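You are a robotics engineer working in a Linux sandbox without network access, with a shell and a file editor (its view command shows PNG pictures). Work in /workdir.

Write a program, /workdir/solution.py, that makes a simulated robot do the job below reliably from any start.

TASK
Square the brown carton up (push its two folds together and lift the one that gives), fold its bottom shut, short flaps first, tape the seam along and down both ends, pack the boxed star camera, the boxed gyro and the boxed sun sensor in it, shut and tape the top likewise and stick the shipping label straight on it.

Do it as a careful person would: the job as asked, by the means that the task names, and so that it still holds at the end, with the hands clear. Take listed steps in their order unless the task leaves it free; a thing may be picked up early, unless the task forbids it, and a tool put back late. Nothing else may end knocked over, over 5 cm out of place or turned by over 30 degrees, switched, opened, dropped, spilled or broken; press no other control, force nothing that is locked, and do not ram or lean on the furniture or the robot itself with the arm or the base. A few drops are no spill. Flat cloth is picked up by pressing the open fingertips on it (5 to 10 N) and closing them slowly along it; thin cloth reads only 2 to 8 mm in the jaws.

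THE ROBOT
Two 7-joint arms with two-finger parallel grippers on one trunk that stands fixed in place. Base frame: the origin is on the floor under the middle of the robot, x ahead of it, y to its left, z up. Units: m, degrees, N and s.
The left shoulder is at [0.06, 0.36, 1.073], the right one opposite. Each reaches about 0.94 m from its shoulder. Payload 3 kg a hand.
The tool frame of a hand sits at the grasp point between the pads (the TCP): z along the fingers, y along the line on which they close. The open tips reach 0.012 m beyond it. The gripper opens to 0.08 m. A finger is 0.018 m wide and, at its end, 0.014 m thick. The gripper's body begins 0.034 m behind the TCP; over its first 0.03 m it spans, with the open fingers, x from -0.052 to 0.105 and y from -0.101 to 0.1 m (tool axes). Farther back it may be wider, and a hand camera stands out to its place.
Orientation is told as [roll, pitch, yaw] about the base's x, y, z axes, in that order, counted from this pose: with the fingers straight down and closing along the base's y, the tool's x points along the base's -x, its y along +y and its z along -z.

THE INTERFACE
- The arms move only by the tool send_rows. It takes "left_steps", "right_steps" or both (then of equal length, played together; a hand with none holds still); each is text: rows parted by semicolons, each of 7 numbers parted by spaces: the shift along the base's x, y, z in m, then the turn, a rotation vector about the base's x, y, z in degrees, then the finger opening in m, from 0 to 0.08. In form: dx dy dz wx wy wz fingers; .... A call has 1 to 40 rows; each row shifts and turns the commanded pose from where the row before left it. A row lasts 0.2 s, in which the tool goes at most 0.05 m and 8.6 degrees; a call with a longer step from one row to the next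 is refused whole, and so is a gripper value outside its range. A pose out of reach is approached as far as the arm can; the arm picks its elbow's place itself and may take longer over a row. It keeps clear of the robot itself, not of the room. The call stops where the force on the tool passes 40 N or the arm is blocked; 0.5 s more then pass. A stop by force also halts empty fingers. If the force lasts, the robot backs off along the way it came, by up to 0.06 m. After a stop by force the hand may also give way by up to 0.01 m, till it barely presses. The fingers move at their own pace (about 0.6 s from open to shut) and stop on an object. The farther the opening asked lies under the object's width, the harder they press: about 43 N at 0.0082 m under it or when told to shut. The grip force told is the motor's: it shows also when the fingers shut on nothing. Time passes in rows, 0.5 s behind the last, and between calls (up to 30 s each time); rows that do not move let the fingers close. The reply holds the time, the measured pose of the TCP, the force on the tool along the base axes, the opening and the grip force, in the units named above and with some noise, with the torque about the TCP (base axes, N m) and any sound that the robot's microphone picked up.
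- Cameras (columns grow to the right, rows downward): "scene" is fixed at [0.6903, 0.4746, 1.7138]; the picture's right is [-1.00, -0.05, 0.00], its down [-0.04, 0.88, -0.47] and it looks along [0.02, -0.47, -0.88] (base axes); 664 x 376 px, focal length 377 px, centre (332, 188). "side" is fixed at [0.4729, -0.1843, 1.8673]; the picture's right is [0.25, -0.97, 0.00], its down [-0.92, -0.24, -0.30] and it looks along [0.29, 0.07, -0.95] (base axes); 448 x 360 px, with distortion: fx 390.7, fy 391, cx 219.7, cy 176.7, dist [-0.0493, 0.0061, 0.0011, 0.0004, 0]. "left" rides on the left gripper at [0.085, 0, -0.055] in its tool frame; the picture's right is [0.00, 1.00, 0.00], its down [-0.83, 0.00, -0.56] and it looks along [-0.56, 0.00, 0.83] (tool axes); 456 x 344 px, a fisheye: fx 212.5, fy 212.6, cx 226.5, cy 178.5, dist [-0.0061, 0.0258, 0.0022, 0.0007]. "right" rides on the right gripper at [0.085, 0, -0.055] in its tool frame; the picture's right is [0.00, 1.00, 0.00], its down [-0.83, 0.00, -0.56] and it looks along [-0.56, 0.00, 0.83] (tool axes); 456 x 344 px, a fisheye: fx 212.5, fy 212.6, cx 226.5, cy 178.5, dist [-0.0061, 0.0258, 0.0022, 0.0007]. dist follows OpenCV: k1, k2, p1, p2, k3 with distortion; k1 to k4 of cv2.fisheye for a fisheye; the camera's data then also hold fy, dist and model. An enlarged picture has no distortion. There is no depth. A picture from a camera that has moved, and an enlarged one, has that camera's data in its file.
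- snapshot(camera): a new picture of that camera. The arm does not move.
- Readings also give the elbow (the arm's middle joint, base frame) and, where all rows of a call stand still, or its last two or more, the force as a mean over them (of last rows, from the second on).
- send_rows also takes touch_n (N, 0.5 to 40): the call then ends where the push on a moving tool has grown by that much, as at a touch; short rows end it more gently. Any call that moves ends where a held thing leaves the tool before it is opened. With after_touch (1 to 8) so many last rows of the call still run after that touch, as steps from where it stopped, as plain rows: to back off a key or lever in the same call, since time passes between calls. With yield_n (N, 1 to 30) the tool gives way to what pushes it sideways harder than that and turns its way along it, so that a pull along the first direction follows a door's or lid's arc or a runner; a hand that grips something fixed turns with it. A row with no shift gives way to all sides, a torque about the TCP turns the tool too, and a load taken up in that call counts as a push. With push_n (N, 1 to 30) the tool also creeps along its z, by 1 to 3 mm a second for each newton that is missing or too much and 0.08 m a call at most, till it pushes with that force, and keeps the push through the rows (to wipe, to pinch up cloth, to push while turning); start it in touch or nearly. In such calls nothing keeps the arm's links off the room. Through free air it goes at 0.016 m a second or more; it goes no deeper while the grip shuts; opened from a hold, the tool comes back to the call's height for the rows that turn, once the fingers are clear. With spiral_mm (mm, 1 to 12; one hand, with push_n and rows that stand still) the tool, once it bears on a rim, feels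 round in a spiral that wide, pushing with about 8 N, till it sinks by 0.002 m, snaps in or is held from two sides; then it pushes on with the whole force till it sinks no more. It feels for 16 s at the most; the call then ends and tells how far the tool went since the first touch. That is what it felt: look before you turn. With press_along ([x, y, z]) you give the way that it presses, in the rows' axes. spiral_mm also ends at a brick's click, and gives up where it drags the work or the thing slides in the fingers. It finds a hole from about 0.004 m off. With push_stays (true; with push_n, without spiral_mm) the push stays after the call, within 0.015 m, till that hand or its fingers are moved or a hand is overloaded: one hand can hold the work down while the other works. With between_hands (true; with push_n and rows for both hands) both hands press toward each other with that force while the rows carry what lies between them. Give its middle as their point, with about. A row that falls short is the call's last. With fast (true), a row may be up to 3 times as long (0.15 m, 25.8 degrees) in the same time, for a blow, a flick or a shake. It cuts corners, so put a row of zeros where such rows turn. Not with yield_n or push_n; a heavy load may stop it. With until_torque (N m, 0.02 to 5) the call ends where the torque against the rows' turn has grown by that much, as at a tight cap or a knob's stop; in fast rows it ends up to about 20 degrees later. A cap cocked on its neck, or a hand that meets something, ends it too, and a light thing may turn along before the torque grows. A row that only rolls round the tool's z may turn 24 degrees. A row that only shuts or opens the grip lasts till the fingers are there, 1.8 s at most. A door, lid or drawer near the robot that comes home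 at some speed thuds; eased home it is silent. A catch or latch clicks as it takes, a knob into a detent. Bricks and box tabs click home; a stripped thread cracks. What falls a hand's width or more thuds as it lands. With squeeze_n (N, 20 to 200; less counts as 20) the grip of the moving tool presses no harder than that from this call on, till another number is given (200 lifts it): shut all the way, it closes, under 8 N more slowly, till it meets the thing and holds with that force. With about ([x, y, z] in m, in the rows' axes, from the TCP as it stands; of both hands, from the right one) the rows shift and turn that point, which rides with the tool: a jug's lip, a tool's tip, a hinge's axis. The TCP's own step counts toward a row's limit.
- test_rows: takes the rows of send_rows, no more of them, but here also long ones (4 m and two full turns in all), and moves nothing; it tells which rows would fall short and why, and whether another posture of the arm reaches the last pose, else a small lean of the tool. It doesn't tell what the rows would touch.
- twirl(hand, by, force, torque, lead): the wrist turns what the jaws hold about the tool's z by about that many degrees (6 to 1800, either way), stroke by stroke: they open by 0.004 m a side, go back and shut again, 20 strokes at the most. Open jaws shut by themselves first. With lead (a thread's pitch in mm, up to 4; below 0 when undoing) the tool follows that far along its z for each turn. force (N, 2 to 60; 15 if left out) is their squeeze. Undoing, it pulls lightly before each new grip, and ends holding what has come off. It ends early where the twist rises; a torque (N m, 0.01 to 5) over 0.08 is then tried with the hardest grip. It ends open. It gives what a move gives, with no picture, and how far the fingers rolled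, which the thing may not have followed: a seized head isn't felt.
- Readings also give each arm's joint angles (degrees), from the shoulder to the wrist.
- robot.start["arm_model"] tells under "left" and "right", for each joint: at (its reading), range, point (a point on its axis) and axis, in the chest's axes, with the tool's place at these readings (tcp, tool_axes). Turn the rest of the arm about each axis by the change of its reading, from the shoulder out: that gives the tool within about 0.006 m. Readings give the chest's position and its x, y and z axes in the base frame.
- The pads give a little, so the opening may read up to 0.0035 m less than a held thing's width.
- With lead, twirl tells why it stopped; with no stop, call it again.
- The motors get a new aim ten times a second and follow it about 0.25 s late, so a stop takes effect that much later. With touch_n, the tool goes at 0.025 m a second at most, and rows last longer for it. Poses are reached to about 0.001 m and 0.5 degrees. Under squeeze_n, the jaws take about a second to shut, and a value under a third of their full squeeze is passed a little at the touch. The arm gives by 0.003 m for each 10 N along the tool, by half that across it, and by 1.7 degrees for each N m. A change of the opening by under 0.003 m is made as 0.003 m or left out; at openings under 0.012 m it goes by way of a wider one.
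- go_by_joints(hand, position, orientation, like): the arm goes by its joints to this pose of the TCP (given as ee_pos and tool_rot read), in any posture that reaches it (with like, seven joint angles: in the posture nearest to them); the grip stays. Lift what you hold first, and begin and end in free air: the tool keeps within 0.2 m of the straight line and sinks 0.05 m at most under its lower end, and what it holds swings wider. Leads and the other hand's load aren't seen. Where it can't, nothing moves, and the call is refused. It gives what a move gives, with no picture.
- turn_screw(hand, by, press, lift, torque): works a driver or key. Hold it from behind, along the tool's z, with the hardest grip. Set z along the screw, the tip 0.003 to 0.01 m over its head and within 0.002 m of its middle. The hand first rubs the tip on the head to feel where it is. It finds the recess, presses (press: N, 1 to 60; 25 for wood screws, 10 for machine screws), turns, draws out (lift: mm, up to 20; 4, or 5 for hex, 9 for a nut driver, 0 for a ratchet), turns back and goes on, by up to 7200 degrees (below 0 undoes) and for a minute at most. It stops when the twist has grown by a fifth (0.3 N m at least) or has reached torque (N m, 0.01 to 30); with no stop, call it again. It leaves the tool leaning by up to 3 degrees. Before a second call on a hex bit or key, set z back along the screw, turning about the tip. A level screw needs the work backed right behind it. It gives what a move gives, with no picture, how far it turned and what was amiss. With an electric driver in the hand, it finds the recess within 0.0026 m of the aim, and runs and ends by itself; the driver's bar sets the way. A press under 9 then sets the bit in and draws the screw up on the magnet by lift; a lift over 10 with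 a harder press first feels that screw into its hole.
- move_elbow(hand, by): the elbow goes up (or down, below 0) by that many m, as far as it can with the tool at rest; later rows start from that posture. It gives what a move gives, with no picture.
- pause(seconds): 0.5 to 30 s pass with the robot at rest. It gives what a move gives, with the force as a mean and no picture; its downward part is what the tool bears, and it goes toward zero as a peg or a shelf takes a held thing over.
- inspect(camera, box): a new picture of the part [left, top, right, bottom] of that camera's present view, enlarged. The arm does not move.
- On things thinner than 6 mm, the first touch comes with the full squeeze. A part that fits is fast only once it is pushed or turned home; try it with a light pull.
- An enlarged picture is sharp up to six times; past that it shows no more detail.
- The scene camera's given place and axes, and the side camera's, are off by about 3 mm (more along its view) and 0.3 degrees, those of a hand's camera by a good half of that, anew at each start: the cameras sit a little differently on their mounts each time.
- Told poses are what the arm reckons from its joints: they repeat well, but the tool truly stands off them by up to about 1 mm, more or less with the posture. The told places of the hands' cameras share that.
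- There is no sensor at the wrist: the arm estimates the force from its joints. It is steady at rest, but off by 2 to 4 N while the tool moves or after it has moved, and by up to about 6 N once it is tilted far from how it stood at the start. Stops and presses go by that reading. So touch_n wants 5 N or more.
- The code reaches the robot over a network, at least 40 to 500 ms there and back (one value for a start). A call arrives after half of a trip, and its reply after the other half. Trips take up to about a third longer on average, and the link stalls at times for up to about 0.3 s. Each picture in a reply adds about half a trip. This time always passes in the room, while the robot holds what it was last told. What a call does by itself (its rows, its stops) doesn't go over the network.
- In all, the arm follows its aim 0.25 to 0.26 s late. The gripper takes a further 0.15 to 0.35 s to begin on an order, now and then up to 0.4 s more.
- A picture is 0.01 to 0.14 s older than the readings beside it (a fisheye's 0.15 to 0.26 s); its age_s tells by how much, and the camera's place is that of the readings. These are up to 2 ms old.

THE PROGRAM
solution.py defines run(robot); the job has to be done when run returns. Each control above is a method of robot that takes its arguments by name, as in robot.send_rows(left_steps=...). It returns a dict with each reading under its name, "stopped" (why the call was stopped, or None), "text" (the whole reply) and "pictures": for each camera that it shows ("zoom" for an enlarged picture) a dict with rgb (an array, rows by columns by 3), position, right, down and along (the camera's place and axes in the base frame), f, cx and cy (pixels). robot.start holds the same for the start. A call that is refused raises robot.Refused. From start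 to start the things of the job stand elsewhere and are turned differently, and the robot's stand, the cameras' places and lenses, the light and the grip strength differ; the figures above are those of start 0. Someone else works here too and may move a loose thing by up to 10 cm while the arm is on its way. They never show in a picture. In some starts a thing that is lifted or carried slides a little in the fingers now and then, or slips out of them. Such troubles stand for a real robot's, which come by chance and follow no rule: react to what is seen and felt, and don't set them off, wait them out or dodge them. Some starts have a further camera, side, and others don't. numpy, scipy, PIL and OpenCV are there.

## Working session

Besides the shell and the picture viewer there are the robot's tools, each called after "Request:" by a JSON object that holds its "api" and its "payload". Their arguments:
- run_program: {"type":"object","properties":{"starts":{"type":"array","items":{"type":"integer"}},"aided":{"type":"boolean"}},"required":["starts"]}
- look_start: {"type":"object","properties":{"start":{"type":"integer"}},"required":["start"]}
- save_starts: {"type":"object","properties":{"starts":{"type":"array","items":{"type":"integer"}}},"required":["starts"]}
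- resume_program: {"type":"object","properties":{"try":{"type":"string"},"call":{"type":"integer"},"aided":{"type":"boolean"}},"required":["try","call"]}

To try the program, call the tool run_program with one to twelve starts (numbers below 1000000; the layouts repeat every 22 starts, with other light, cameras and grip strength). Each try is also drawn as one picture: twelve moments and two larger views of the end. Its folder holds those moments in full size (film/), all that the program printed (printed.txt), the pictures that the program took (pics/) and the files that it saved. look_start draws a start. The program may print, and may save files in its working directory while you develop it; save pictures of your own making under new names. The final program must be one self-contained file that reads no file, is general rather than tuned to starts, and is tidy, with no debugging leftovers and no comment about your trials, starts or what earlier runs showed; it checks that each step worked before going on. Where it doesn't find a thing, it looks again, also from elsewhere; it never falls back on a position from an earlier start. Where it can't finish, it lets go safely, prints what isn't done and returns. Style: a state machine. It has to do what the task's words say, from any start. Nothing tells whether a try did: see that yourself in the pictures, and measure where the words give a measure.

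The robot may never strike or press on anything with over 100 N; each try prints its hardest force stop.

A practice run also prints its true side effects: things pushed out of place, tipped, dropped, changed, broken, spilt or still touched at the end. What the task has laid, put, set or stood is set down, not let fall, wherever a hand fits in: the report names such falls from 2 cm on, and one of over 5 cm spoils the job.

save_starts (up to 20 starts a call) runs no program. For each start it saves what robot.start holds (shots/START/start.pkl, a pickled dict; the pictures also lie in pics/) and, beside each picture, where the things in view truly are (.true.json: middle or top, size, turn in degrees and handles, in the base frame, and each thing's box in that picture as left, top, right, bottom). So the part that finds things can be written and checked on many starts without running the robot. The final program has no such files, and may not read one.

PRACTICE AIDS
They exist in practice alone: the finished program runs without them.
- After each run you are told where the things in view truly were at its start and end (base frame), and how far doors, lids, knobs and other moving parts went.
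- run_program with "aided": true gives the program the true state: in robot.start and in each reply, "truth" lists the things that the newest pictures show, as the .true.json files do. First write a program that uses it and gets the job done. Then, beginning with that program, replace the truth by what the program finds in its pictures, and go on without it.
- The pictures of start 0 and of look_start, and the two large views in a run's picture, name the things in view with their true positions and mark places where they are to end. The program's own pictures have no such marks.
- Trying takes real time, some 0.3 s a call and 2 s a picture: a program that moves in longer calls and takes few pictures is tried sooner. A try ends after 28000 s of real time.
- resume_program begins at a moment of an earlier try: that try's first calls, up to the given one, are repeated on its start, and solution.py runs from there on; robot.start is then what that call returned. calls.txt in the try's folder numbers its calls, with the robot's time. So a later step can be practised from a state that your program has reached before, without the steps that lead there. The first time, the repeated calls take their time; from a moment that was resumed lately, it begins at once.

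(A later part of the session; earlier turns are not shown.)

```bash
cd /workdir; ls; cat lib.py; cat dev.py; cat solution.py
```

```text
__pycache__
cmdlog.pkl
dev.py
g1.py
kin.py
lib.py
mont.py
pics
runs
shots
solution.py
start0
summ.py
t1.py
t2.py
t3.py
t4.py
t5.py
t6.py
v
"""Development helpers (not part of the final program)."""
import numpy as np, time, pickle, cv2
from PIL import Image
from scipy.spatial.transform import Rotation as Rot, Slerp
np.set_printoptions(precision=4, suppress=True, linewidth=200)
R0 = np.diag([-1., 1., -1.])
TZ = 0.74
def A(*a): return np.array(a, float)
def rx(d): return Rot.from_euler('x', d, degrees=True).as_matrix()
def ry(d): return Rot.from_euler('y', d, degrees=True).as_matrix()
def rz(d): return Rot.from_euler('z', d, degrees=True).as_matrix()
def rpy(r, p, y): return Rot.from_euler('xyz', [r, p, y], degrees=True).as_matrix() @ R0
def to_rpy(R): return Rot.from_matrix(R @ R0).as_euler('xyz', degrees=True)
def rotvec(R): return np.degrees(Rot.from_matrix(R).as_rotvec())
def unit(v): v = np.asarray(v, float); return v / np.linalg.norm(v)
def frame(z, y):
    z = unit(z); y = np.asarray(y, float); y = unit(y - z * (y @ z))
    return np.column_stack([np.cross(y, z), y, z])

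class Cam:
    def __init__(s, p):
        s.p = p; s.o = np.array(p['position'], float)
        M = np.column_stack([p['right'], p['down'], p['along']]).astype(float)
        u, _, vt = np.linalg.svd(M); s.R = u @ vt
        s.K = np.array([[p['f'], 0, p['cx']], [0, p.get('fy', p['f']), p['cy']], [0, 0, 1.]])
        s.model = p.get('model'); s.d = np.array(p['dist'], float) if p.get('dist') is not None else None
        s.rgb = p.get('rgb')
    def proj(s, P):
        P = np.asarray(P, float); Q = ((P.reshape(-1, 3) - s.o) @ s.R)
        if s.model == 'fisheye':
            r = np.hypot(Q[:, 0], Q[:, 1]) + 1e-12; t = np.arctan2(r, Q[:, 2]); k = s.d
            td = t * (1 + k[0] * t**2 + k[1] * t**4 + k[2] * t**6 + k[3] * t**8)
            xy = Q[:, :2] * (td / r)[:, None]
        elif s.d is not None:
            xy = cv2.projectPoints(Q, np.zeros(3), np.zeros(3), np.eye(3), s.d)[0].reshape(-1, 2)
        else: xy = Q[:, :2] / Q[:, 2:]
        return (xy * [s.K[0, 0], s.K[1, 1]] + s.K[:2, 2]).reshape(P.shape[:-1] + (2,))
    def ray(s, uv):
        uv = np.asarray(uv, float); U = uv.reshape(-1, 1, 2)
        if s.model == 'fisheye': xy = cv2.fisheye.undistortPoints(U, s.K, s.d).reshape(-1, 2)
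        elif s.d is not None: xy = cv2.undistortPoints(U, s.K, s.d).reshape(-1, 2)
        else: xy = (U.reshape(-1, 2) - s.K[:2, 2]) / [s.K[0, 0], s.K[1, 1]]
        return (np.column_stack([xy, np.ones(len(xy))]) @ s.R.T).reshape(uv.shape[:-1] + (3,))
    def at_z(s, uv, z):
        d = s.ray(uv); return s.o + d * ((z - s.o[2]) / d[..., 2:])
    def at_plane(s, uv, p0, n):
        d = s.ray(uv); return s.o + d * (((np.asarray(p0) - s.o) @ n) / (d @ n))[..., None]

def loadcam(path):
    import json
    p = json.load(open(path + '.json')); p['rgb'] = np.array(Image.open(path + '.png').convert('RGB'))
    return Cam(p)

def triang(cams, uvs):
    M = np.zeros((3, 3)); b = np.zeros(3)
    for c, uv in zip(cams, uvs):
        d = unit(c.ray(uv)); Pm = np.eye(3) - np.outer(d, d); M += Pm; b += Pm @ c.o
    return np.linalg.solve(M, b)

def ortho(cam, origin, ex, ey, w, h, res):
    u, v = np.meshgrid(np.arange(w), np.arange(h))
    P = np.asarray(origin) + (u[..., None] - w / 2) * res * np.asarray(ex) + (v[..., None] - h / 2) * res * np.asarray(ey)
    m = (cam.proj(P) - 0.5).astype(np.float32)
    return cv2.remap(cam.rgb, m[..., 0], m[..., 1], cv2.INTER_CUBIC)

class Bot:
    def __init__(s, robot):
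        s.r = robot; s.last = dict(robot.start); s.n = 0; s.t0 = time.time()
        if 'left_ee_pos' not in s.last: s.upd(robot.pause(seconds=0.5))
        s.cmd = {h: s.meas(h) for h in ('left', 'right')}
        s.g = {h: (0.08 if s.last[h + '_gripper_force'] < 5 else 0.0) for h in ('left', 'right')}
        for h in s.g:
            if s.last[h + '_gripper_force'] < 5: s.g[h] = min(0.08, max(0, s.last[h + '_grip_width']))
        import os
        if s.last['t'] > 1 and os.path.exists('/workdir/cmdlog.pkl'):
            best = None
            with open('/workdir/cmdlog.pkl', 'rb') as f:
                while True:
                    try: t, m, cmd, g = pickle.load(f)
                    except Exception: break
                    e = np.abs(m - np.r_[s.meas('left')[0], s.meas('right')[0]]).max()
                    if abs(t - s.last['t']) < 2.5 and e < 0.001 and (best is None or abs(t - s.last['t']) <= best[0]): best = (abs(t - s.last['t']), cmd, g)
            if best: s.cmd, s.g = best[1], best[2]; print('cmd restored')
        s.cams = {k: Cam(v) for k, v in robot.start.get('pictures', {}).items()}
    def upd(s, r):
        s.last.update(r); return r
    def meas(s, h): return np.array(s.last[h + '_ee_pos'], float), rpy(*s.last[h + '_tool_rot'])
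    def q(s, h): return np.array(s.last[h + '_joint angles'], float)
    def show(s, tag='', hands=('left', 'right')):
        L = s.last
        for h in hands:
            print(f"[{s.n} t={L['t']:.1f} w={time.time()-s.t0:.0f}] {tag} {h[0].upper()} p={L[h+'_ee_pos']} r={L[h+'_tool_rot']} F={L[h+'_force']} T={L[h+'_wrist_torque']} g={L[h+'_grip_width']}/{L[h+'_gripper_force']} q={np.round(L[h+'_joint angles']).astype(int).tolist()}", flush=True)
        if L.get('stopped'): print('     STOP:', L['stopped'])
    def rows(s, paths, tag='', quiet=False, **kw):
        """paths: {hand: [(p,R,g),...]} of equal length"""
        n = len(next(iter(paths.values())))
        for i in range(0, n, 40):
            args = {}
            for h, path in paths.items():
                p, R = s.cmd[h]; out = []
                for (p2, R2, g) in path[i:i + 40]:
                    out.append(' '.join(f'{x:.5f}' for x in [*(p2 - p), *rotvec(R2 @ R.T), g])); p, R = p2, R2; s.g[h] = g
                args[h + '_steps'] = '; '.join(out); s.cmd[h] = (p, R)
            r = s.upd(s.r.send_rows(**args, **kw)); s.n += 1
            extra = [l for l in r['text'].split('\n') if not l.startswith(('t:', 'left_', 'right_', 'chest', 'left joints allow', 'right joints allow'))]
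            if extra and not quiet: print('     TEXT:', extra)
            if r['stopped'] or kw.get('push_n') or kw.get('yield_n'):
                for h in paths: s.cmd[h] = s.meas(h)
            with open('/workdir/cmdlog.pkl', 'ab') as f: pickle.dump((r['t'], np.r_[s.meas('left')[0], s.meas('right')[0]], s.cmd, s.g), f)
            if r['stopped']: break
        if not quiet: s.show(tag, list(paths))
        return r
    def go(s, left=None, right=None, v=0.2, w=35, tag='', hold=0, **kw):
        """left/right: waypoint (p,R,g) or list of them (None keeps)"""
        W = {h: (x if isinstance(x, list) else [x]) for h, x in (('left', left), ('right', right)) if x is not None}
        cur = {h: (*s.cmd[h], s.g[h]) for h in W}; paths = {h: [] for h in W}
        for k in range(max(map(len, W.values()))):
            nxt = {}; n = 1
            for h in W:
                p, R, g = W[h][k] if k < len(W[h]) else (None, None, None)
                c = cur[h]; nxt[h] = (c[0] if p is None else np.array(p, float), c[1] if R is None else R, c[2] if g is None else g)
                n = max(n, int(np.ceil(np.linalg.norm(nxt[h][0] - c[0]) / (v * 0.2) - 1e-6)), int(np.ceil(np.linalg.norm(rotvec(nxt[h][1] @ c[1].T)) / (w * 0.2) - 1e-6)))
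            for h in W:
                c, e = cur[h], nxt[h]; rv = Rot.from_matrix(e[1] @ c[1].T).as_rotvec()
                paths[h] += [(c[0] + (e[0] - c[0]) * i / n, Rot.from_rotvec(rv * i / n).as_matrix() @ c[1], e[2]) for i in range(1, n + 1)]
            cur = nxt
        for h in W: paths[h] += [paths[h][-1]] * hold
        return s.rows(paths, tag=tag, **kw)
    def save(s, p, name):
        import json
        Image.fromarray(p['rgb']).save(name + '.png')
        json.dump({k: (v.tolist() if hasattr(v, 'tolist') else v) for k, v in p.items() if k != 'rgb'}, open(name + '.json', 'w'))
        return Cam(p)
    def snap(s, cam, name):
        r = s.r.snapshot(camera=cam); s.n += 1
        if 'truth' in r: s.last['truth'] = r['truth']
        c = s.save(r['pictures'][cam], name); s.cams[cam] = c; return c
    def zoom(s, cam, box, name):
        r = s.r.inspect(camera=cam, box=[int(round(b)) for b in box]); s.n += 1
        if 'truth' in r: s.last['truth'] = r['truth']
        return s.save(r['pictures']['zoom'], name)
    def look(s, cam, P, rad, name):
        """zoom of a camera on a ball"""
        if cam in ('left', 'right') or cam not in s.cams: s.snap(cam, name + '_full')
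        c = s.cams[cam]; uv = c.proj(P); k = rad / np.linalg.norm(np.asarray(P) - c.o) * c.K[0, 0]
        H, Wd = c.rgb.shape[:2]
        return s.zoom(cam, [max(0, uv[0] - k), max(0, uv[1] - k), min(Wd, uv[0] + k), min(H, uv[1] + k)], name)
    def truth(s, pr=False):
        T = {t['name']: t for t in s.last.get('truth', [])}
        if pr:
            print('   truth:', '; '.join(f"{n.replace('brown carton ','')}: " + (f"{t['now']}" if 'now' in t else f"{t.get('centre', t.get('top'))} y{t['yaw']} t{t.get('tilt')}") for n, t in T.items() if pr is True or any(k in n for k in pr)))
        return T

def quiet_run(fn):
    """send prints to log.txt in the try's folder"""
    def run(robot):
        import sys, traceback
        so = sys.stdout; sys.stdout = open('log.txt', 'w')
        try: fn(robot)
        except Exception:
            traceback.print_exc(file=sys.stdout); so.write(traceback.format_exc()[-600:])
        finally: sys.stdout.close(); sys.stdout = so
    return run

def campose(target, eye, up=(0, 0, 1), flip=False):
    """tool pose that puts the hand camera at eye, looking at target, fingers below the line of sight"""
    al = unit(np.asarray(target) - eye); r = unit(np.cross(al, up)) * (-1 if flip else 1); d = np.cross(al, r)
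    C = np.column_stack([[0, 1, 0], [-0.8268, 0, -0.5625], [-0.5625, 0, 0.8268]])
    R = np.column_stack([r, d, al]) @ C.T
    u, _, vt = np.linalg.svd(R); R = u @ vt
    return np.asarray(eye) - R @ A(0.085, 0, -0.055), R

S=lambda d:np.sin(np.radians(d)); C=lambda d:np.cos(np.radians(d))
UP=A(0,0,1)
ROLLER=A(-0.1795,-0.0335,0)
def gunpose(centre,d,al,g=0.0,roller=ROLLER):
    u=-UP*C(al)+d*S(al); v=-d*C(al)-UP*S(al)
    R=np.column_stack([-u,v,np.cross(-u,v)])
    return (centre-R@roller,R,g)
from lib import *
up=UP
def off(p,d,g=None): return (p[0]+d,p[1],p[2] if g is None else g)
def rep(b,tag,keys=('left wall',)):
    T=b.truth(); L=b.last
    s=' '.join(f"{n.replace('brown carton ','')}={t['now']}" for n,t in T.items() if 'now' in t and any(k in n for k in keys))
    c=T.get('brown carton',{})
    print(b.n,f"t{L['t']:.0f}",tag,s,'c',c.get('centre'),c.get('yaw'),c.get('tilt'),'| L',L['left_ee_pos'],L['left_force'],'| R',L['right_ee_pos'],L['right_force'],L['stopped'] or '',flush=True)
def square(b,c,yaw,goal,tmax=147):
    """c: front wall centre on the table; goal: (x,y) of front wall centre at the end"""
    def poses(th,ps,tl,tr,pre,lift,mix):
        M=rz(yaw*(1-mix)); a=M[:,0]; l=M[:,1]
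        B0=c-rz(yaw)[:,1]*0.11
        B=B0*(1-mix)+A(goal[0],goal[1]-0.11,TZ)*mix+up*(0.0035+lift)+l*0.1*S(ps)**2
        Af=B+0.22*(l*C(ps)+up*S(ps)); Cc=B+0.15*(-l*C(th-ps)+up*S(th-ps))+up*0.0035
        d=unit(Cc-Af)
        RL=frame(-l*S(tl)-up*C(tl),a); RR=frame(-l*S(tr)-up*C(tr),-a)
        return (Af+d*pre-RL@A(-0.009,0,0.012),RL,0.04),(Cc-d*pre-RR@A(-0.009,0,0.004),RR,0.04)
    l0,r0=poses(2,0,10,10,-0.007,0,0)
    b.go(left=off(l0,up*0.06),right=off(r0,up*0.06),quiet=True)
    b.go(left=off(l0,up*0.008),right=off(r0,up*0.008),v=0.1,quiet=True)
    b.go(left=l0,right=off(r0,up*0.001),v=0.015,quiet=True); rep(b,'down')
    cur=A(2,0,10,10,0.01,0,0)
    l1,r1=poses(*cur); b.go(left=l1,right=r1,v=0.02,quiet=True,hold=1); rep(b,'push')
    def arc(*k,v=0.06):
        nonlocal cur
        ks=np.linspace(cur,A(*k),6)[1:]; cur=A(*k); P=[poses(*x) for x in ks]
        b.go(left=[p[0] for p in P],right=[p[1] for p in P],v=v,quiet=True,hold=1); rep(b,f'arc {k[:2]}')
    for k in ((10,0,10,10,0.01,0,0),(30,0,10,15,0.005,0,0),(55,2,14,20,0.002,0,0),(90,15,28,20,0,0.005,0),(115,32,33,13,0,0.01,1),(tmax,tmax-88,38,-9,0,0.01,1)): arc(*k)
    for k in ((115,30,35,13,0,0.003,1),(100,14,36,20,0,0,1),(90,8,33,20,0,0,1),(85,8,30,20,-0.02,0,1)): arc(*k)
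    b.go(left=off(b.cmd['left']+(0.04,),A(0,0.02,0.05)),right=off(b.cmd['right']+(0.04,),A(0,-0.03,0.02)),quiet=True); rep(b,'free')
def tippose(P,side,phi,half=0.1135,tilt=45,g=0.03,M=np.eye(3)):
    n=M@A(0,side,0); w=M@A(S(phi),0,-C(phi))
    z=w*C(tilt)-n*S(tilt); x=w*S(tilt)+n*C(tilt)
    R=np.column_stack([x,np.cross(z,x),z])
    return (P+n*half-R@A(-0.009,0,0.012),R,g)
def tip(b,P0,P1,phi0,phi1,zmid,half=0.1135,M0=np.eye(3),M1=np.eye(3),pre=0.007):
    def both(P,phi,h,M): return dict(left=tippose(P,1,phi,h,M=M),right=tippose(P,-1,phi,h,M=M))
    b.go(**both(P0+up*0.1,phi0*0.5,half+0.04,M0),quiet=True)
    b.go(**both(P0,phi0,half+0.015,M0),quiet=True); rep(b,'at')
    b.go(**both(P0,phi0,half-pre,M0),v=0.03,quiet=True,hold=1); rep(b,'press')
    W=[both(A(*P0[:2],zmid),phi0,half-pre,M0)]
    for s in np.linspace(0,1,7)[1:]:
        Ms=Rot.from_rotvec(Rot.from_matrix(M1@M0.T).as_rotvec()*s).as_matrix()@M0
        W.append(both(A(*(P0*(1-s)+P1*s)[:2],zmid),phi0+(phi1-phi0)*s,half-pre,Ms))
    W.append(both(P1+up*0.008,phi1,half-pre,M1))
    b.go(left=[w['left'] for w in W],right=[w['right'] for w in W],v=0.1,w=30,quiet=True); rep(b,'turned')
    b.go(**both(P1,phi1,half-pre,M1),v=0.02,quiet=True); rep(b,'set')
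    b.go(**both(P1,phi1,half+0.02,M1),v=0.05,quiet=True); rep(b,'open')
    b.go(**both(P1+up*0.12,phi1*0.3,half+0.08,M1),quiet=True); rep(b,'away')
def tippress(P,n,R,fy,g):
    """tool pose that puts the tip of the finger on side fy against point P of a face with normal n"""
    c=P+n*(0.009*abs(n@R[:,0])+0.007*abs(n@R[:,1]))
    return (c-R@A(0,fy*(g/2+0.007),0.012),R,g)
def shortpose(O,M,side,beta,r,t,gap=0.0):
    """O: middle of the rim; M[:,1]: along the seam, to the left"""
    e=M[:,1]*side; d=up*C(beta)-e*S(beta); n=e*C(beta)+up*S(beta)
    R=frame(-up*C(t)-e*S(t),M[:,1])
    return tippress(O+e*0.11+d*r+n*(0.0035+gap),n,R,-side,0.08)
def longpose(O,M,side,beta,r,t,gap=0.0,g=0.08,along=0):
    """side +1: the flap on M[:,0]'s side"""
    e=M[:,0]*side; d=up*C(beta)-e*S(beta); n=e*C(beta)+up*S(beta)
    z=-up*C(t)-e*S(t); x=e*C(t)-up*S(t); R=np.column_stack([x,np.cross(z,x),z])
    P=O+up*0.004+e*0.075+d*r+n*(0.0035+gap)+M[:,1]*along
    return (P+n*0.009*abs(n@x)-R@A(0,0,0.012),R,g)
def yawturn(b,h,O0,a0,O1,a1,side=-1,hy=90):
    def ps(s,dz=0,g=0.0):
        a=a0+(a1-a0)*s; O=O0+(O1-O0)*s
        return (O+rz(a)@A(side*0.0768,0,0.068+dz),rpy(0,0,hy+a),g)
    b.go(**{h:ps(0,0.06,0.04)},quiet=True); b.go(**{h:ps(0,0,0.04)},v=0.1,quiet=True)
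    b.go(**{h:ps(0,0,0)},hold=4,quiet=True); rep(b,'pinch',('bottom flap','left wall'))
    b.go(**{h:[ps(s) for s in np.linspace(0,1,9)[1:]]},v=0.1,quiet=True); rep(b,'yawed',('bottom flap','left wall'))
    b.go(**{h:ps(1,0,0.04)},hold=3,quiet=True); b.go(**{h:ps(1,0.06,0.04)},quiet=True)
def holdpose(P,lean,t,g,yv):
    z=-up*C(t)-lean*S(t); R=frame(z,yv)
    return (P+up*0.009*abs(R[2,0])-R@A(0,0,0.012),R,g)
def gunback(b,G,yaw):
    b.go(right=(G+up*0.3,rpy(0,0,yaw),0),quiet=True); b.go(right=(G+up*0.02,None,0),quiet=True); b.go(right=(G,None,0),v=0.03,quiet=True)
    b.go(right=(G,None,0.05),hold=3,quiet=True); b.go(right=(G+up*0.25,None,0.05),quiet=True)
import sys; sys.path.insert(0,'/workdir')
from dev import *
@quiet_run
def run(robot):
    b = Bot(robot)
    c=b.cams['scene']
    b.go(left=(A(0.45,0.55,1.0),None,0.08),quiet=True)
    P=A(0.62,-0.15,1.05); los=unit(P+up*0.05-c.o)
    R=frame(A(0.3,0.5,-1)-los*(A(0.3,0.5,-1)@los),los)
    R=frame(np.cross(A(1,0,0),los)*np.sign(-np.cross(A(1,0,0),los)[2]),-los)
    print(R)
    b.go(right=(P,R,0.08)); p,R=b.meas('right')
    z=b.look('scene',p+R@A(0.02,0,-0.09),0.14,'s1')
    im=ortho(z,p+R@A(0.02,0,-0.09),R[:,0],R[:,2],700,800,0.0003); Image.fromarray(im).save('o1.png')
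    R2=R@rz(-90); b.go(right=(P,R2,0.08)); p,R=b.meas('right')
    z=b.look('scene',p+R@A(0.0,0,-0.09),0.14,'s2')
    im=ortho(z,p+R@A(0.0,0,-0.09),R[:,1],R[:,2],800,800,0.0003); Image.fromarray(im).save('o2.png')
```

```bash
cd /workdir; cat kin.py; cat mont.py; cat t6.py; ls runs/029_start0 runs/028_start0; cat runs/028_start0/calls.txt | tail -30
```

```text
from lib import *
_d = pickle.load(open('/workdir/shots/0/start.pkl','rb'))
CH = A(0,0,1.0732)
def _rod(a,t):
    K=np.array([[0,-a[2],a[1]],[a[2],0,-a[0]],[-a[1],a[0],0]]); return np.eye(3)+np.sin(t)*K+(1-np.cos(t))*K@K
class Arm:
    def __init__(s,h):
        m=_d['arm_model'][h]; s.h=h; s.at=np.array(m['at']); s.rng=np.array(m['range']); s.pt=np.array(m['point'])+CH
        s.ax=np.array([unit(a) for a in m['axis']]); s.tcp=np.array(m['tcp'])+CH
        u,_,vt=np.linalg.svd(np.array(m['tool_axes']).T); s.Rt=u@vt
    def fk(s,q,full=False):
        R=np.eye(3); t=np.zeros(3); P=[];X=[]
        for i in range(7):
            P.append(R@s.pt[i]+t); X.append(R@s.ax[i])
            Ri=_rod(s.ax[i],np.radians(q[i]-s.at[i])); t=t+R@(s.pt[i]-Ri@s.pt[i]); R=R@Ri
        p=R@s.tcp+t
        if full: return p,R@s.Rt,np.array(P),np.array(X)
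        return p,R@s.Rt
    def ik(s,p,R,q0,it=60,null=0.0):
        q=np.array(q0,float); mid=s.rng.mean(1); half=(s.rng[:,1]-s.rng[:,0])/2
        for k in range(it):
            pp,RR,P,X=s.fk(q,True)
            e=np.r_[p-pp,0.3*Rot.from_matrix(R@RR.T).as_rotvec()]
            J=np.vstack([np.cross(X,pp-P).T,0.3*X.T])
            if np.linalg.norm(e)<1e-4 and (null==0 or k>it//2): break
            u=(q-mid)/half; w=np.clip(1-np.abs(u)**12,0.02,1)
            Ji=(w[:,None]*J.T)@np.linalg.inv(J@(w[:,None]*J.T)+2e-4*np.eye(6))
            dq=Ji@e
            if null and k<it*0.7: dq+=(np.eye(7)-Ji@J)@(-null*u**5)
            dq*=min(1,0.3/(np.abs(dq).max()+1e-9))
            q=np.clip(q+np.degrees(dq),s.rng[:,0],s.rng[:,1])
        pp,RR=s.fk(q)
        return q,np.linalg.norm(p-pp),np.linalg.norm(rotvec(R@RR.T))
    def margin(s,q): return np.minimum(q-s.rng[:,0],s.rng[:,1]-q).min()
    def track(s,wps,q0,null=0.3,pr=True):
        q=np.array(q0,float); p,R=s.fk(q); out=[]
        for (p2,R2,*_) in wps:
            rv=Rot.from_matrix(R2@R.T).as_rotvec(); n=max(1,int(np.linalg.norm(p2-p)/0.04),int(np.linalg.norm(rv)/0.15))
            for i in range(1,n+1):
                q,ep,er=s.ik(p+(p2-p)*i/n,Rot.from_rotvec(rv*i/n).as_matrix()@R,q,it=14,null=null)
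            q,ep,er=s.ik(p2,R2,q)
            p,R=p2,R2; out.append((q,ep,er))
            if pr: print(s.h,p2,np.round(q).astype(int),f'err {ep*1000:.0f}mm {er:.0f}deg margin {s.margin(q):.0f} elbow',s.fk(q,True)[2][3].round(2))
        return out
    def sols(s,p,R,n=30,seed=0):
        g=np.random.default_rng(seed); out=[]
        for k in range(n):
            q0=g.uniform(s.rng[:,0]*0.7,s.rng[:,1]*0.8); q0[1]=abs(q0[1])*0.7;q0[0]*=0.5;q0[2]*=0.6
            q,ep,er=s.ik(p,R,q0,it=80,null=0.5)
            if ep<1e-3 and er<0.5 and all(np.abs(q-o).max()>20 for o in out): out.append(q)
        return sorted(out,key=lambda q:-s.margin(q))
L=Arm('left'); Rr=Arm('right'); ARM={'left':L,'right':Rr}
if __name__=='__main__':
    print(L.fk([5,16,8,116,97,79,-43])); print(Rr.fk([28,61,-18,60,-23,73,26]))
import sys
from PIL import Image, ImageDraw
def mont(files, out, cols=2, scale=1.0, label=True):
    ims=[Image.open(f).convert('RGB') for f in files]
    ims=[m.resize((int(m.width*scale),int(m.height*scale)),Image.LANCZOS) for m in ims]
    w=max(m.width for m in ims); h=max(m.height for m in ims)
    rows=(len(ims)+cols-1)//cols
    W=Image.new('RGB',(w*cols,h*rows))
    d=ImageDraw.Draw(W)
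    for i,m in enumerate(ims):
        W.paste(m,((i%cols)*w,(i//cols)*h))
        if label: d.text(((i%cols)*w+3,(i//cols)*h+3),files[i].split('/')[-1],fill=(255,255,0))
    W.save(out)
if __name__=='__main__':
    mont(sys.argv[4:],sys.argv[1],int(sys.argv[2]),float(sys.argv[3]))
from lib import *
def poly(P,n=12):
    P=np.array(P,float); return np.vstack([np.linspace(P[i],P[(i+1)%len(P)],n) for i in range(len(P))])
H=np.vstack([poly([(-.01,-.012),(.01,-.012),(.012,.034),(-.012,.034)]),poly([(-.021,.034),(.021,.034),(.03,.11),(-.03,.11)]),poly([(-.052,.045),(-.03,.045),(-.03,.082),(-.052,.082)]),
  poly([(.0965,.049),(.075,.062),(.089,.082),(.110,.068)]),poly([(-.044,.108),(.044,.108),(.05,.25),(-.05,.25)],30)])
for sg in (0,10,20,30):
  print('splay',sg)
  for z in (0.035,0.045,0.055):
    o=[]
    for t in (-45,-40,-35,-30,-25,-20,0,20,30,40):
        X=H[:,0]*C(t)-H[:,1]*S(t); Z=H[:,0]*S(t)+H[:,1]*C(t)+z
        w=0.075+np.clip(Z-0.105,0,None)*np.tan(np.radians(sg)); m=Z<0.105+0.075*C(sg)+0.002
        lo=(-w-X)[m].max(); hi=(w-X)[m].min()
        o.append(f'{t}:[{lo*1000:.0f},{hi*1000:.0f}]' if hi>lo-0.002 else f'{t}:--')
    print('  z',z,' '.join(o))
for t in (-45,-40,-35,-30,-25): print(t,'camera low',(H[36*4:48*4,0]*S(t)+H[36*4:48*4,1]*C(t)).min())
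runs/028_start0:
calls.txt
film
film.png
log.txt
pics
printed.txt
s0.json
s0.png
s2.json
s2.png
s2_full.json
s2_full.png
solution.py

runs/029_start0:
calls.txt
film
film.png
log.txt
o1.png
o2.png
pics
printed.txt
s1.json
s1.png
s2.json
s2.png
solution.py
72 191.3 s send_rows
73 193.3 s send_rows
74 197.0 s send_rows
75 200.8 s send_rows
76 201.1 s snapshot
77 202.7 s send_rows
78 204.2 s send_rows
79 207.8 s send_rows
80 208.9 s send_rows
81 210.7 s send_rows
82 210.9 s snapshot
83 214.0 s send_rows
84 216.5 s send_rows
85 218.3 s send_rows
86 220.8 s send_rows
87 222.6 s send_rows
88 223.8 s send_rows
89 225.2 s send_rows
90 226.5 s send_rows
91 228.1 s send_rows
92 230.1 s send_rows
93 231.3 s send_rows
94 232.4 s send_rows
95 233.6 s send_rows
96 235.3 s send_rows
97 238.8 s send_rows
98 240.2 s send_rows
99 244.1 s send_rows
100 244.4 s snapshot
101 244.9 s inspect
```

```bash
cd /workdir; cat runs/028_start0/solution.py; cat runs/028_start0/log.txt; cat runs/023_start0/solution.py; cat runs/018_start0/solution.py
```

```text
import sys; sys.path.insert(0,'/workdir')
from dev import *
@quiet_run
def run(robot):
    b = Bot(robot); K=('k bottom flap','front bottom flap','tape')
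    b.snap('scene','s0')
    M=rz(70); d=M[:,1]; s=M[:,0]; O=A(0.6635,-0.051,0.921); r=0.012
    b.cmd['left']=holdpose(O+s*0.055+d*0.03-up*0.007,s,40,0.08,-d)[:2]; b.cmd['right']=gunpose(O+up*(r-0.004),d,10)[:2]
    O=A(0.6655,-0.0515,0.921)
    h2=lambda dz: holdpose(O+s*0.055+d*0.032+up*dz,s,40,0.08,-d)
    G=lambda x,z,al: gunpose(O+d*x+up*z,d,al)
    hl=h2(-0.009)
    def mv(tag,W,**k):
        r=b.go(left=hl,right=W,quiet=True,**k); rep(b,tag,K)
        p,R=b.meas('right'); c=p+R@ROLLER-O; print('      roller',round(c@d,4),round(c[2],4),round(c@s,4),b.q('right').round(),b.last['right_grip_width'],b.last['right_wrist_torque'],[l for l in r['text'].split('\n') if 'heard' in l])
    mv('top',[G(0.05,r-0.005,-25)],v=0.08)
    mv('top',[G(0.09,r-0.006,-55)],v=0.08)
    mv('top',[G(0.106,r-0.006,-75)],v=0.08)
    mv('c1',[G(0.118,0.005,-80),G(0.128,-0.002,-82)],v=0.03)
    mv('c2',[G(0.130,-0.012,-85)],v=0.02)
    mv('in',[G(0.123,-0.012,-85)],v=0.02)
    mv('down',[G(0.123,-0.025,-85)],v=0.03)
    mv('down',[G(0.123,-0.04,-85)],v=0.03)
    mv('down',[G(0.123,-0.06,-85)],v=0.03)
    for al in (-55,-45,-35,-25):
        mv(f'tilt {al}',G(0.126+max(0,(al+45))*0.0004,-0.06,al),v=0.1,w=25)
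    mv('pull',G(0.16,-0.07,-25),v=0.04)
    mv('away',[G(0.2,0.0,-20),off(G(0.1,0.1,-10),-s*0.2)],v=0.15)
    b.go(left=[h2(0.02),off(h2(0.06),s*0.05)],quiet=True); rep(b,'free',K)
    b.go(left=[holdpose(O+d*0.15+up*0.1,d,20,0.08,s),holdpose(O+d*0.15+up*0.02,d,20,0.08,s)],quiet=True)
    b.look('left',O+d*0.11-up*0.03,0.1,'s2')
2 t214 top back bottom flap=90.6 front bottom flap=90.6 c [0.636, -0.123, 0.866] -20.0 90 | L [0.657, 0.0179, 0.9336] [-3.1, 2.0, 20.0] | R [0.5761, -0.0191, 1.1066] [-0.4, 1.5, 0.5] 
      roller 0.0508 0.0084 -0.0005 [-33.   4.  56. 131. 122.  58.  11.] 0.0219 [-0.02, -0.62, -0.23] ['heard: rip']
3 t216 top back bottom flap=90.6 front bottom flap=90.6 c [0.636, -0.123, 0.866] -20.0 90 | L [0.657, 0.0178, 0.9336] [-2.5, 0.6, 19.9] | R [0.4603, 0.0232, 1.0587] [-1.9, 2.3, -3.5] 
      roller 0.0901 0.0077 -0.0009 [-29. -10.  63. 148. 140.  65. -25.] 0.0219 [0.05, -1.13, -0.29] ['heard: rip']
4 t218 top back bottom flap=90.6 front bottom flap=90.6 c [0.636, -0.123, 0.866] -20.0 90 | L [0.6571, 0.0178, 0.9336] [-2.5, 0.8, 20.1] | R [0.4103, 0.0409, 1.0069] [-0.9, 1.8, -1.2] 
      roller 0.1063 0.0079 -0.001 [-29.  -1.  69. 152. 147.  66. -59.] 0.0219 [-0.21, -0.99, -0.24] ['heard: rip']
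5 t221 c1 back bottom flap=90.6 front bottom flap=90.6 c [0.636, -0.123, 0.866] -20.0 90 | L [0.6571, 0.0178, 0.9336] [-2.4, 1.0, 18.8] | R [0.3821, 0.0509, 0.9773] [-1.6, 3.9, -6.3] 
      roller 0.1289 -0.0037 -0.0011 [-28.   9.  70. 153. 149.  65. -76.] 0.0219 [0.05, -0.29, -0.12] []
6 t223 c2 back bottom flap=90.6 front bottom flap=90.6 c [0.636, -0.123, 0.866] -20.0 90 | L [0.6571, 0.0178, 0.9336] [-2.8, 2.0, 19.2] | R [0.3776, 0.0529, 0.9587] [-3.4, 4.0, -6.3] 
      roller 0.1308 -0.0129 -0.0004 [-24.  16.  65. 153. 148.  65. -86.] 0.0219 [0.09, -0.37, -0.4] []
7 t224 in back bottom flap=90.6 front bottom flap=90.6 c [0.637, -0.123, 0.866] -20.0 90 | L [0.6575, 0.0176, 0.9336] [-0.9, 0.3, 17.9] | R [0.382, 0.0507, 0.958] [-6.3, 5.2, -6.4] 
      roller 0.126 -0.0139 -0.001 [-24.  16.  64. 152. 147.  65. -86.] 0.0219 [0.12, -0.23, -0.23] ['heard: rip']
8 t225 down back bottom flap=90.6 front bottom flap=90.6 c [0.638, -0.124, 0.866] -20.0 90 | L [0.6581, 0.0175, 0.9338] [-0.7, -0.9, 16.5] | R [0.3827, 0.0506, 0.9457] [-5.2, 4.3, -6.0] 
      roller 0.1251 -0.0255 -0.0006 [-22.  20.  61. 152. 146.  65. -89.] 0.0219 [0.12, -0.08, -0.13] ['heard: rip']
9 t226 down back bottom flap=90.6 front bottom flap=90.6 c [0.638, -0.124, 0.866] -20.0 90 | L [0.6581, 0.0175, 0.9338] [-0.6, -1.1, 16.4] | R [0.3828, 0.0507, 0.9307] [-6.0, 4.4, -5.2] 
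      roller 0.1251 -0.0405 -0.0005 [-20.  24.  58. 151. 144.  65. -92.] 0.0219 [0.14, -0.15, -0.23] []
10 t228 down back bottom flap=90.6 front bottom flap=90.6 c [0.638, -0.124, 0.866] -20.0 90 | L [0.6581, 0.0176, 0.9338] [-0.9, -1.2, 16.7] | R [0.3831, 0.0509, 0.9108] [-5.7, 2.6, -5.9] 
      roller 0.1249 -0.0607 -0.0002 [-17.  29.  54. 150. 142.  66. -95.] 0.0219 [0.15, -0.19, 0.0] ['heard: rip']
11 t230 tilt -55 back bottom flap=90.6 front bottom flap=90.6 c [0.64, -0.124, 0.867] -20.0 90 | L [0.6589, 0.0174, 0.9336] [1.6, -0.1, 17.4] | R [0.4278, 0.0339, 0.992] [-1.5, 2.7, -6.4] 
      roller 0.1252 -0.0598 -0.0012 [-38.  13.  74. 149. 141.  61. -48.] 0.0219 [0.03, -0.36, -0.13] []
12 t231 tilt -45 back bottom flap=90.6 front bottom flap=90.6 c [0.64, -0.123, 0.866] -20.0 90 | L [0.659, 0.0175, 0.9336] [1.0, 1.5, 19.1] | R [0.4505, 0.0259, 1.0124] [-2.5, 3.6, -7.2] 
      roller 0.125 -0.059 -0.0014 [-46.  11.  80. 147. 138.  59. -33.] 0.0219 [0.14, -0.28, -0.47] []
13 t232 tilt -35 back bottom flap=90.6 front bottom flap=90.5 c [0.64, -0.124, 0.866] -20.0 90 | L [0.6589, 0.0175, 0.9336] [1.5, 0.5, 17.9] | R [0.4718, 0.0183, 1.0283] [-3.1, 2.1, -6.8] 
      roller 0.1304 -0.059 -0.0007 [-50.  11.  83. 145. 135.  58. -20.] 0.0219 [-0.04, -0.37, -0.53] []
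14 t234 tilt -25 back bottom flap=90.6 front bottom flap=90.5 c [0.64, -0.123, 0.866] -19.0 90 | L [0.6591, 0.0177, 0.9336] [0.7, 1.6, 17.9] | R [0.4959, 0.0105, 1.0399] [-7.9, 4.2, 0.4] 
      roller 0.1372 -0.0585 -0.0005 [-51.  14.  82. 142. 130.  54.  -8.] 0.0219 [-0.15, 0.01, -0.54] []
15 t235 pull back bottom flap=90.6 front bottom flap=90.5 c [0.64, -0.123, 0.866] -19.0 90 | L [0.659, 0.0176, 0.9336] [2.1, -0.8, 16.3] | R [0.473, 0.0176, 1.0287] [0.4, 2.9, -7.0] 
      roller 0.1596 -0.0693 -0.0008 [-52.  13.  84. 144. 134.  56. -11.] 0.0219 [0.21, -0.49, -0.1] []
16 t239 away back bottom flap=90.6 front bottom flap=90.5 c [0.64, -0.124, 0.866] -20.0 90 | L [0.6589, 0.0174, 0.9336] [2.5, -0.7, 17.2] | R [0.5055, -0.2078, 1.2044] [-4.5, 2.9, -7.9] 
      roller 0.099 0.1008 -0.2026 [-109.   56.  123.  149.   71.   29.   50.] 0.0219 [0.09, -0.42, -0.52] ['heard: snap']
17 t240 free back bottom flap=90.6 front bottom flap=90.5 c [0.639, -0.123, 0.866] -20.0 90 | L [0.6739, 0.0644, 0.9949] [-0.3, 1.2, 1.6] | R [0.506, -0.2076, 1.2043] [-2.5, 2.9, -8.6] 
import sys; sys.path.insert(0,'/workdir')
from dev import *
@quiet_run
def run(robot):
    b = Bot(robot); K=('bottom flap','left wall')
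    b.snap('scene','s0')
    O=A(0.66,0,0.9135); M=np.eye(3)
    b.go(left=off(shortpose(O,M,1,0,0.045,30,0.0),up*0.07),right=off(shortpose(O,M,-1,0,0.045,30,0.0),up*0.07),quiet=True)
    O=A(0.663,-0.05,0.9135); M=rz(70)
    b.go(left=(A(0.6,0.3,1.05),rpy(0,0,0),0.08),right=(A(0.58,-0.2,1.08),rpy(0,0,45),0.08),quiet=True)
    yawturn(b,'right',A(0.661,0.001,0.9135),0,O,70)
    def mv(L,v=0.08,**k): b.go(left=[longpose(O,M,1,*x) for x in L],right=[longpose(O,M,-1,*x) for x in L],v=v,quiet=True,**k)
    b.go(left=off(longpose(O,M,1,0,0.05,30,0.05),up*0.07),right=off(longpose(O,M,-1,0,0.05,30,0.05),up*0.07),quiet=True)
    mv([(0,0.05,30,0.02)]); rep(b,'at',K)
    mv([(be,0.05,30) for be in (0,10,20)],v=0.04); rep(b,'20',K)
    mv([(be,0.05,35) for be in (30,45)],v=0.04); rep(b,'45',K)
    mv([(be,0.05,40) for be in (60,75,90)],v=0.04); rep(b,'90',K)
    mv([(97,0.05,40)],v=0.04); rep(b,'97',K)
    b.look('scene',O,0.2,'s2')
    b.upd(robot.pause(seconds=7))
    mv([(be,0.05,40) for be in (75,60,45,30)],v=0.08); rep(b,'back',K)
    b.go(left=(A(0.6,0.25,1.05),rpy(0,0,-45),0.08),right=(A(0.6,-0.3,1.05),rpy(0,0,70),0.08),quiet=True)
    b.look('scene',O,0.2,'s3'); rep(b,'away',K)
    M=rz(-7); G=A(0.76,-0.35,0.769)+M@A(-0.037,-0.0165,0)
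    b.go(right=[(G+up*0.2,rpy(0,0,-7),0.05),(G+up*0.05,None,None)],quiet=True); b.go(right=(G,None,None),v=0.06,quiet=True)
    b.go(right=(G,None,0),hold=4,quiet=True); b.show('grip',['right'])
    b.go(right=(G+up*0.3,None,0),quiet=True); b.show('lifted',['right'])
    b.look('scene',G+up*0.3,0.2,'s4')
import sys; sys.path.insert(0,'/workdir')
from dev import *
@quiet_run
def run(robot):
    b = Bot(robot)
    square(b,A(0.746,0.009,TZ),-2.6,(0.66,0.0))
    b.look('scene',A(0.66,0,0.82),0.25,'s1')
    T=b.truth(True)
    c=A(*T['brown carton']['centre']); M=rz(T['brown carton']['yaw']+90)
    tip(b,A(c[0],c[1],TZ+0.0785),A(0.66,0,TZ+0.1255),35,-55,TZ+0.16,M0=M)
    b.look('scene',A(0.66,0,0.88),0.25,'s2')
    b.look('side',A(0.66,0,0.88),0.25,'s3')
    b.truth(True)
```

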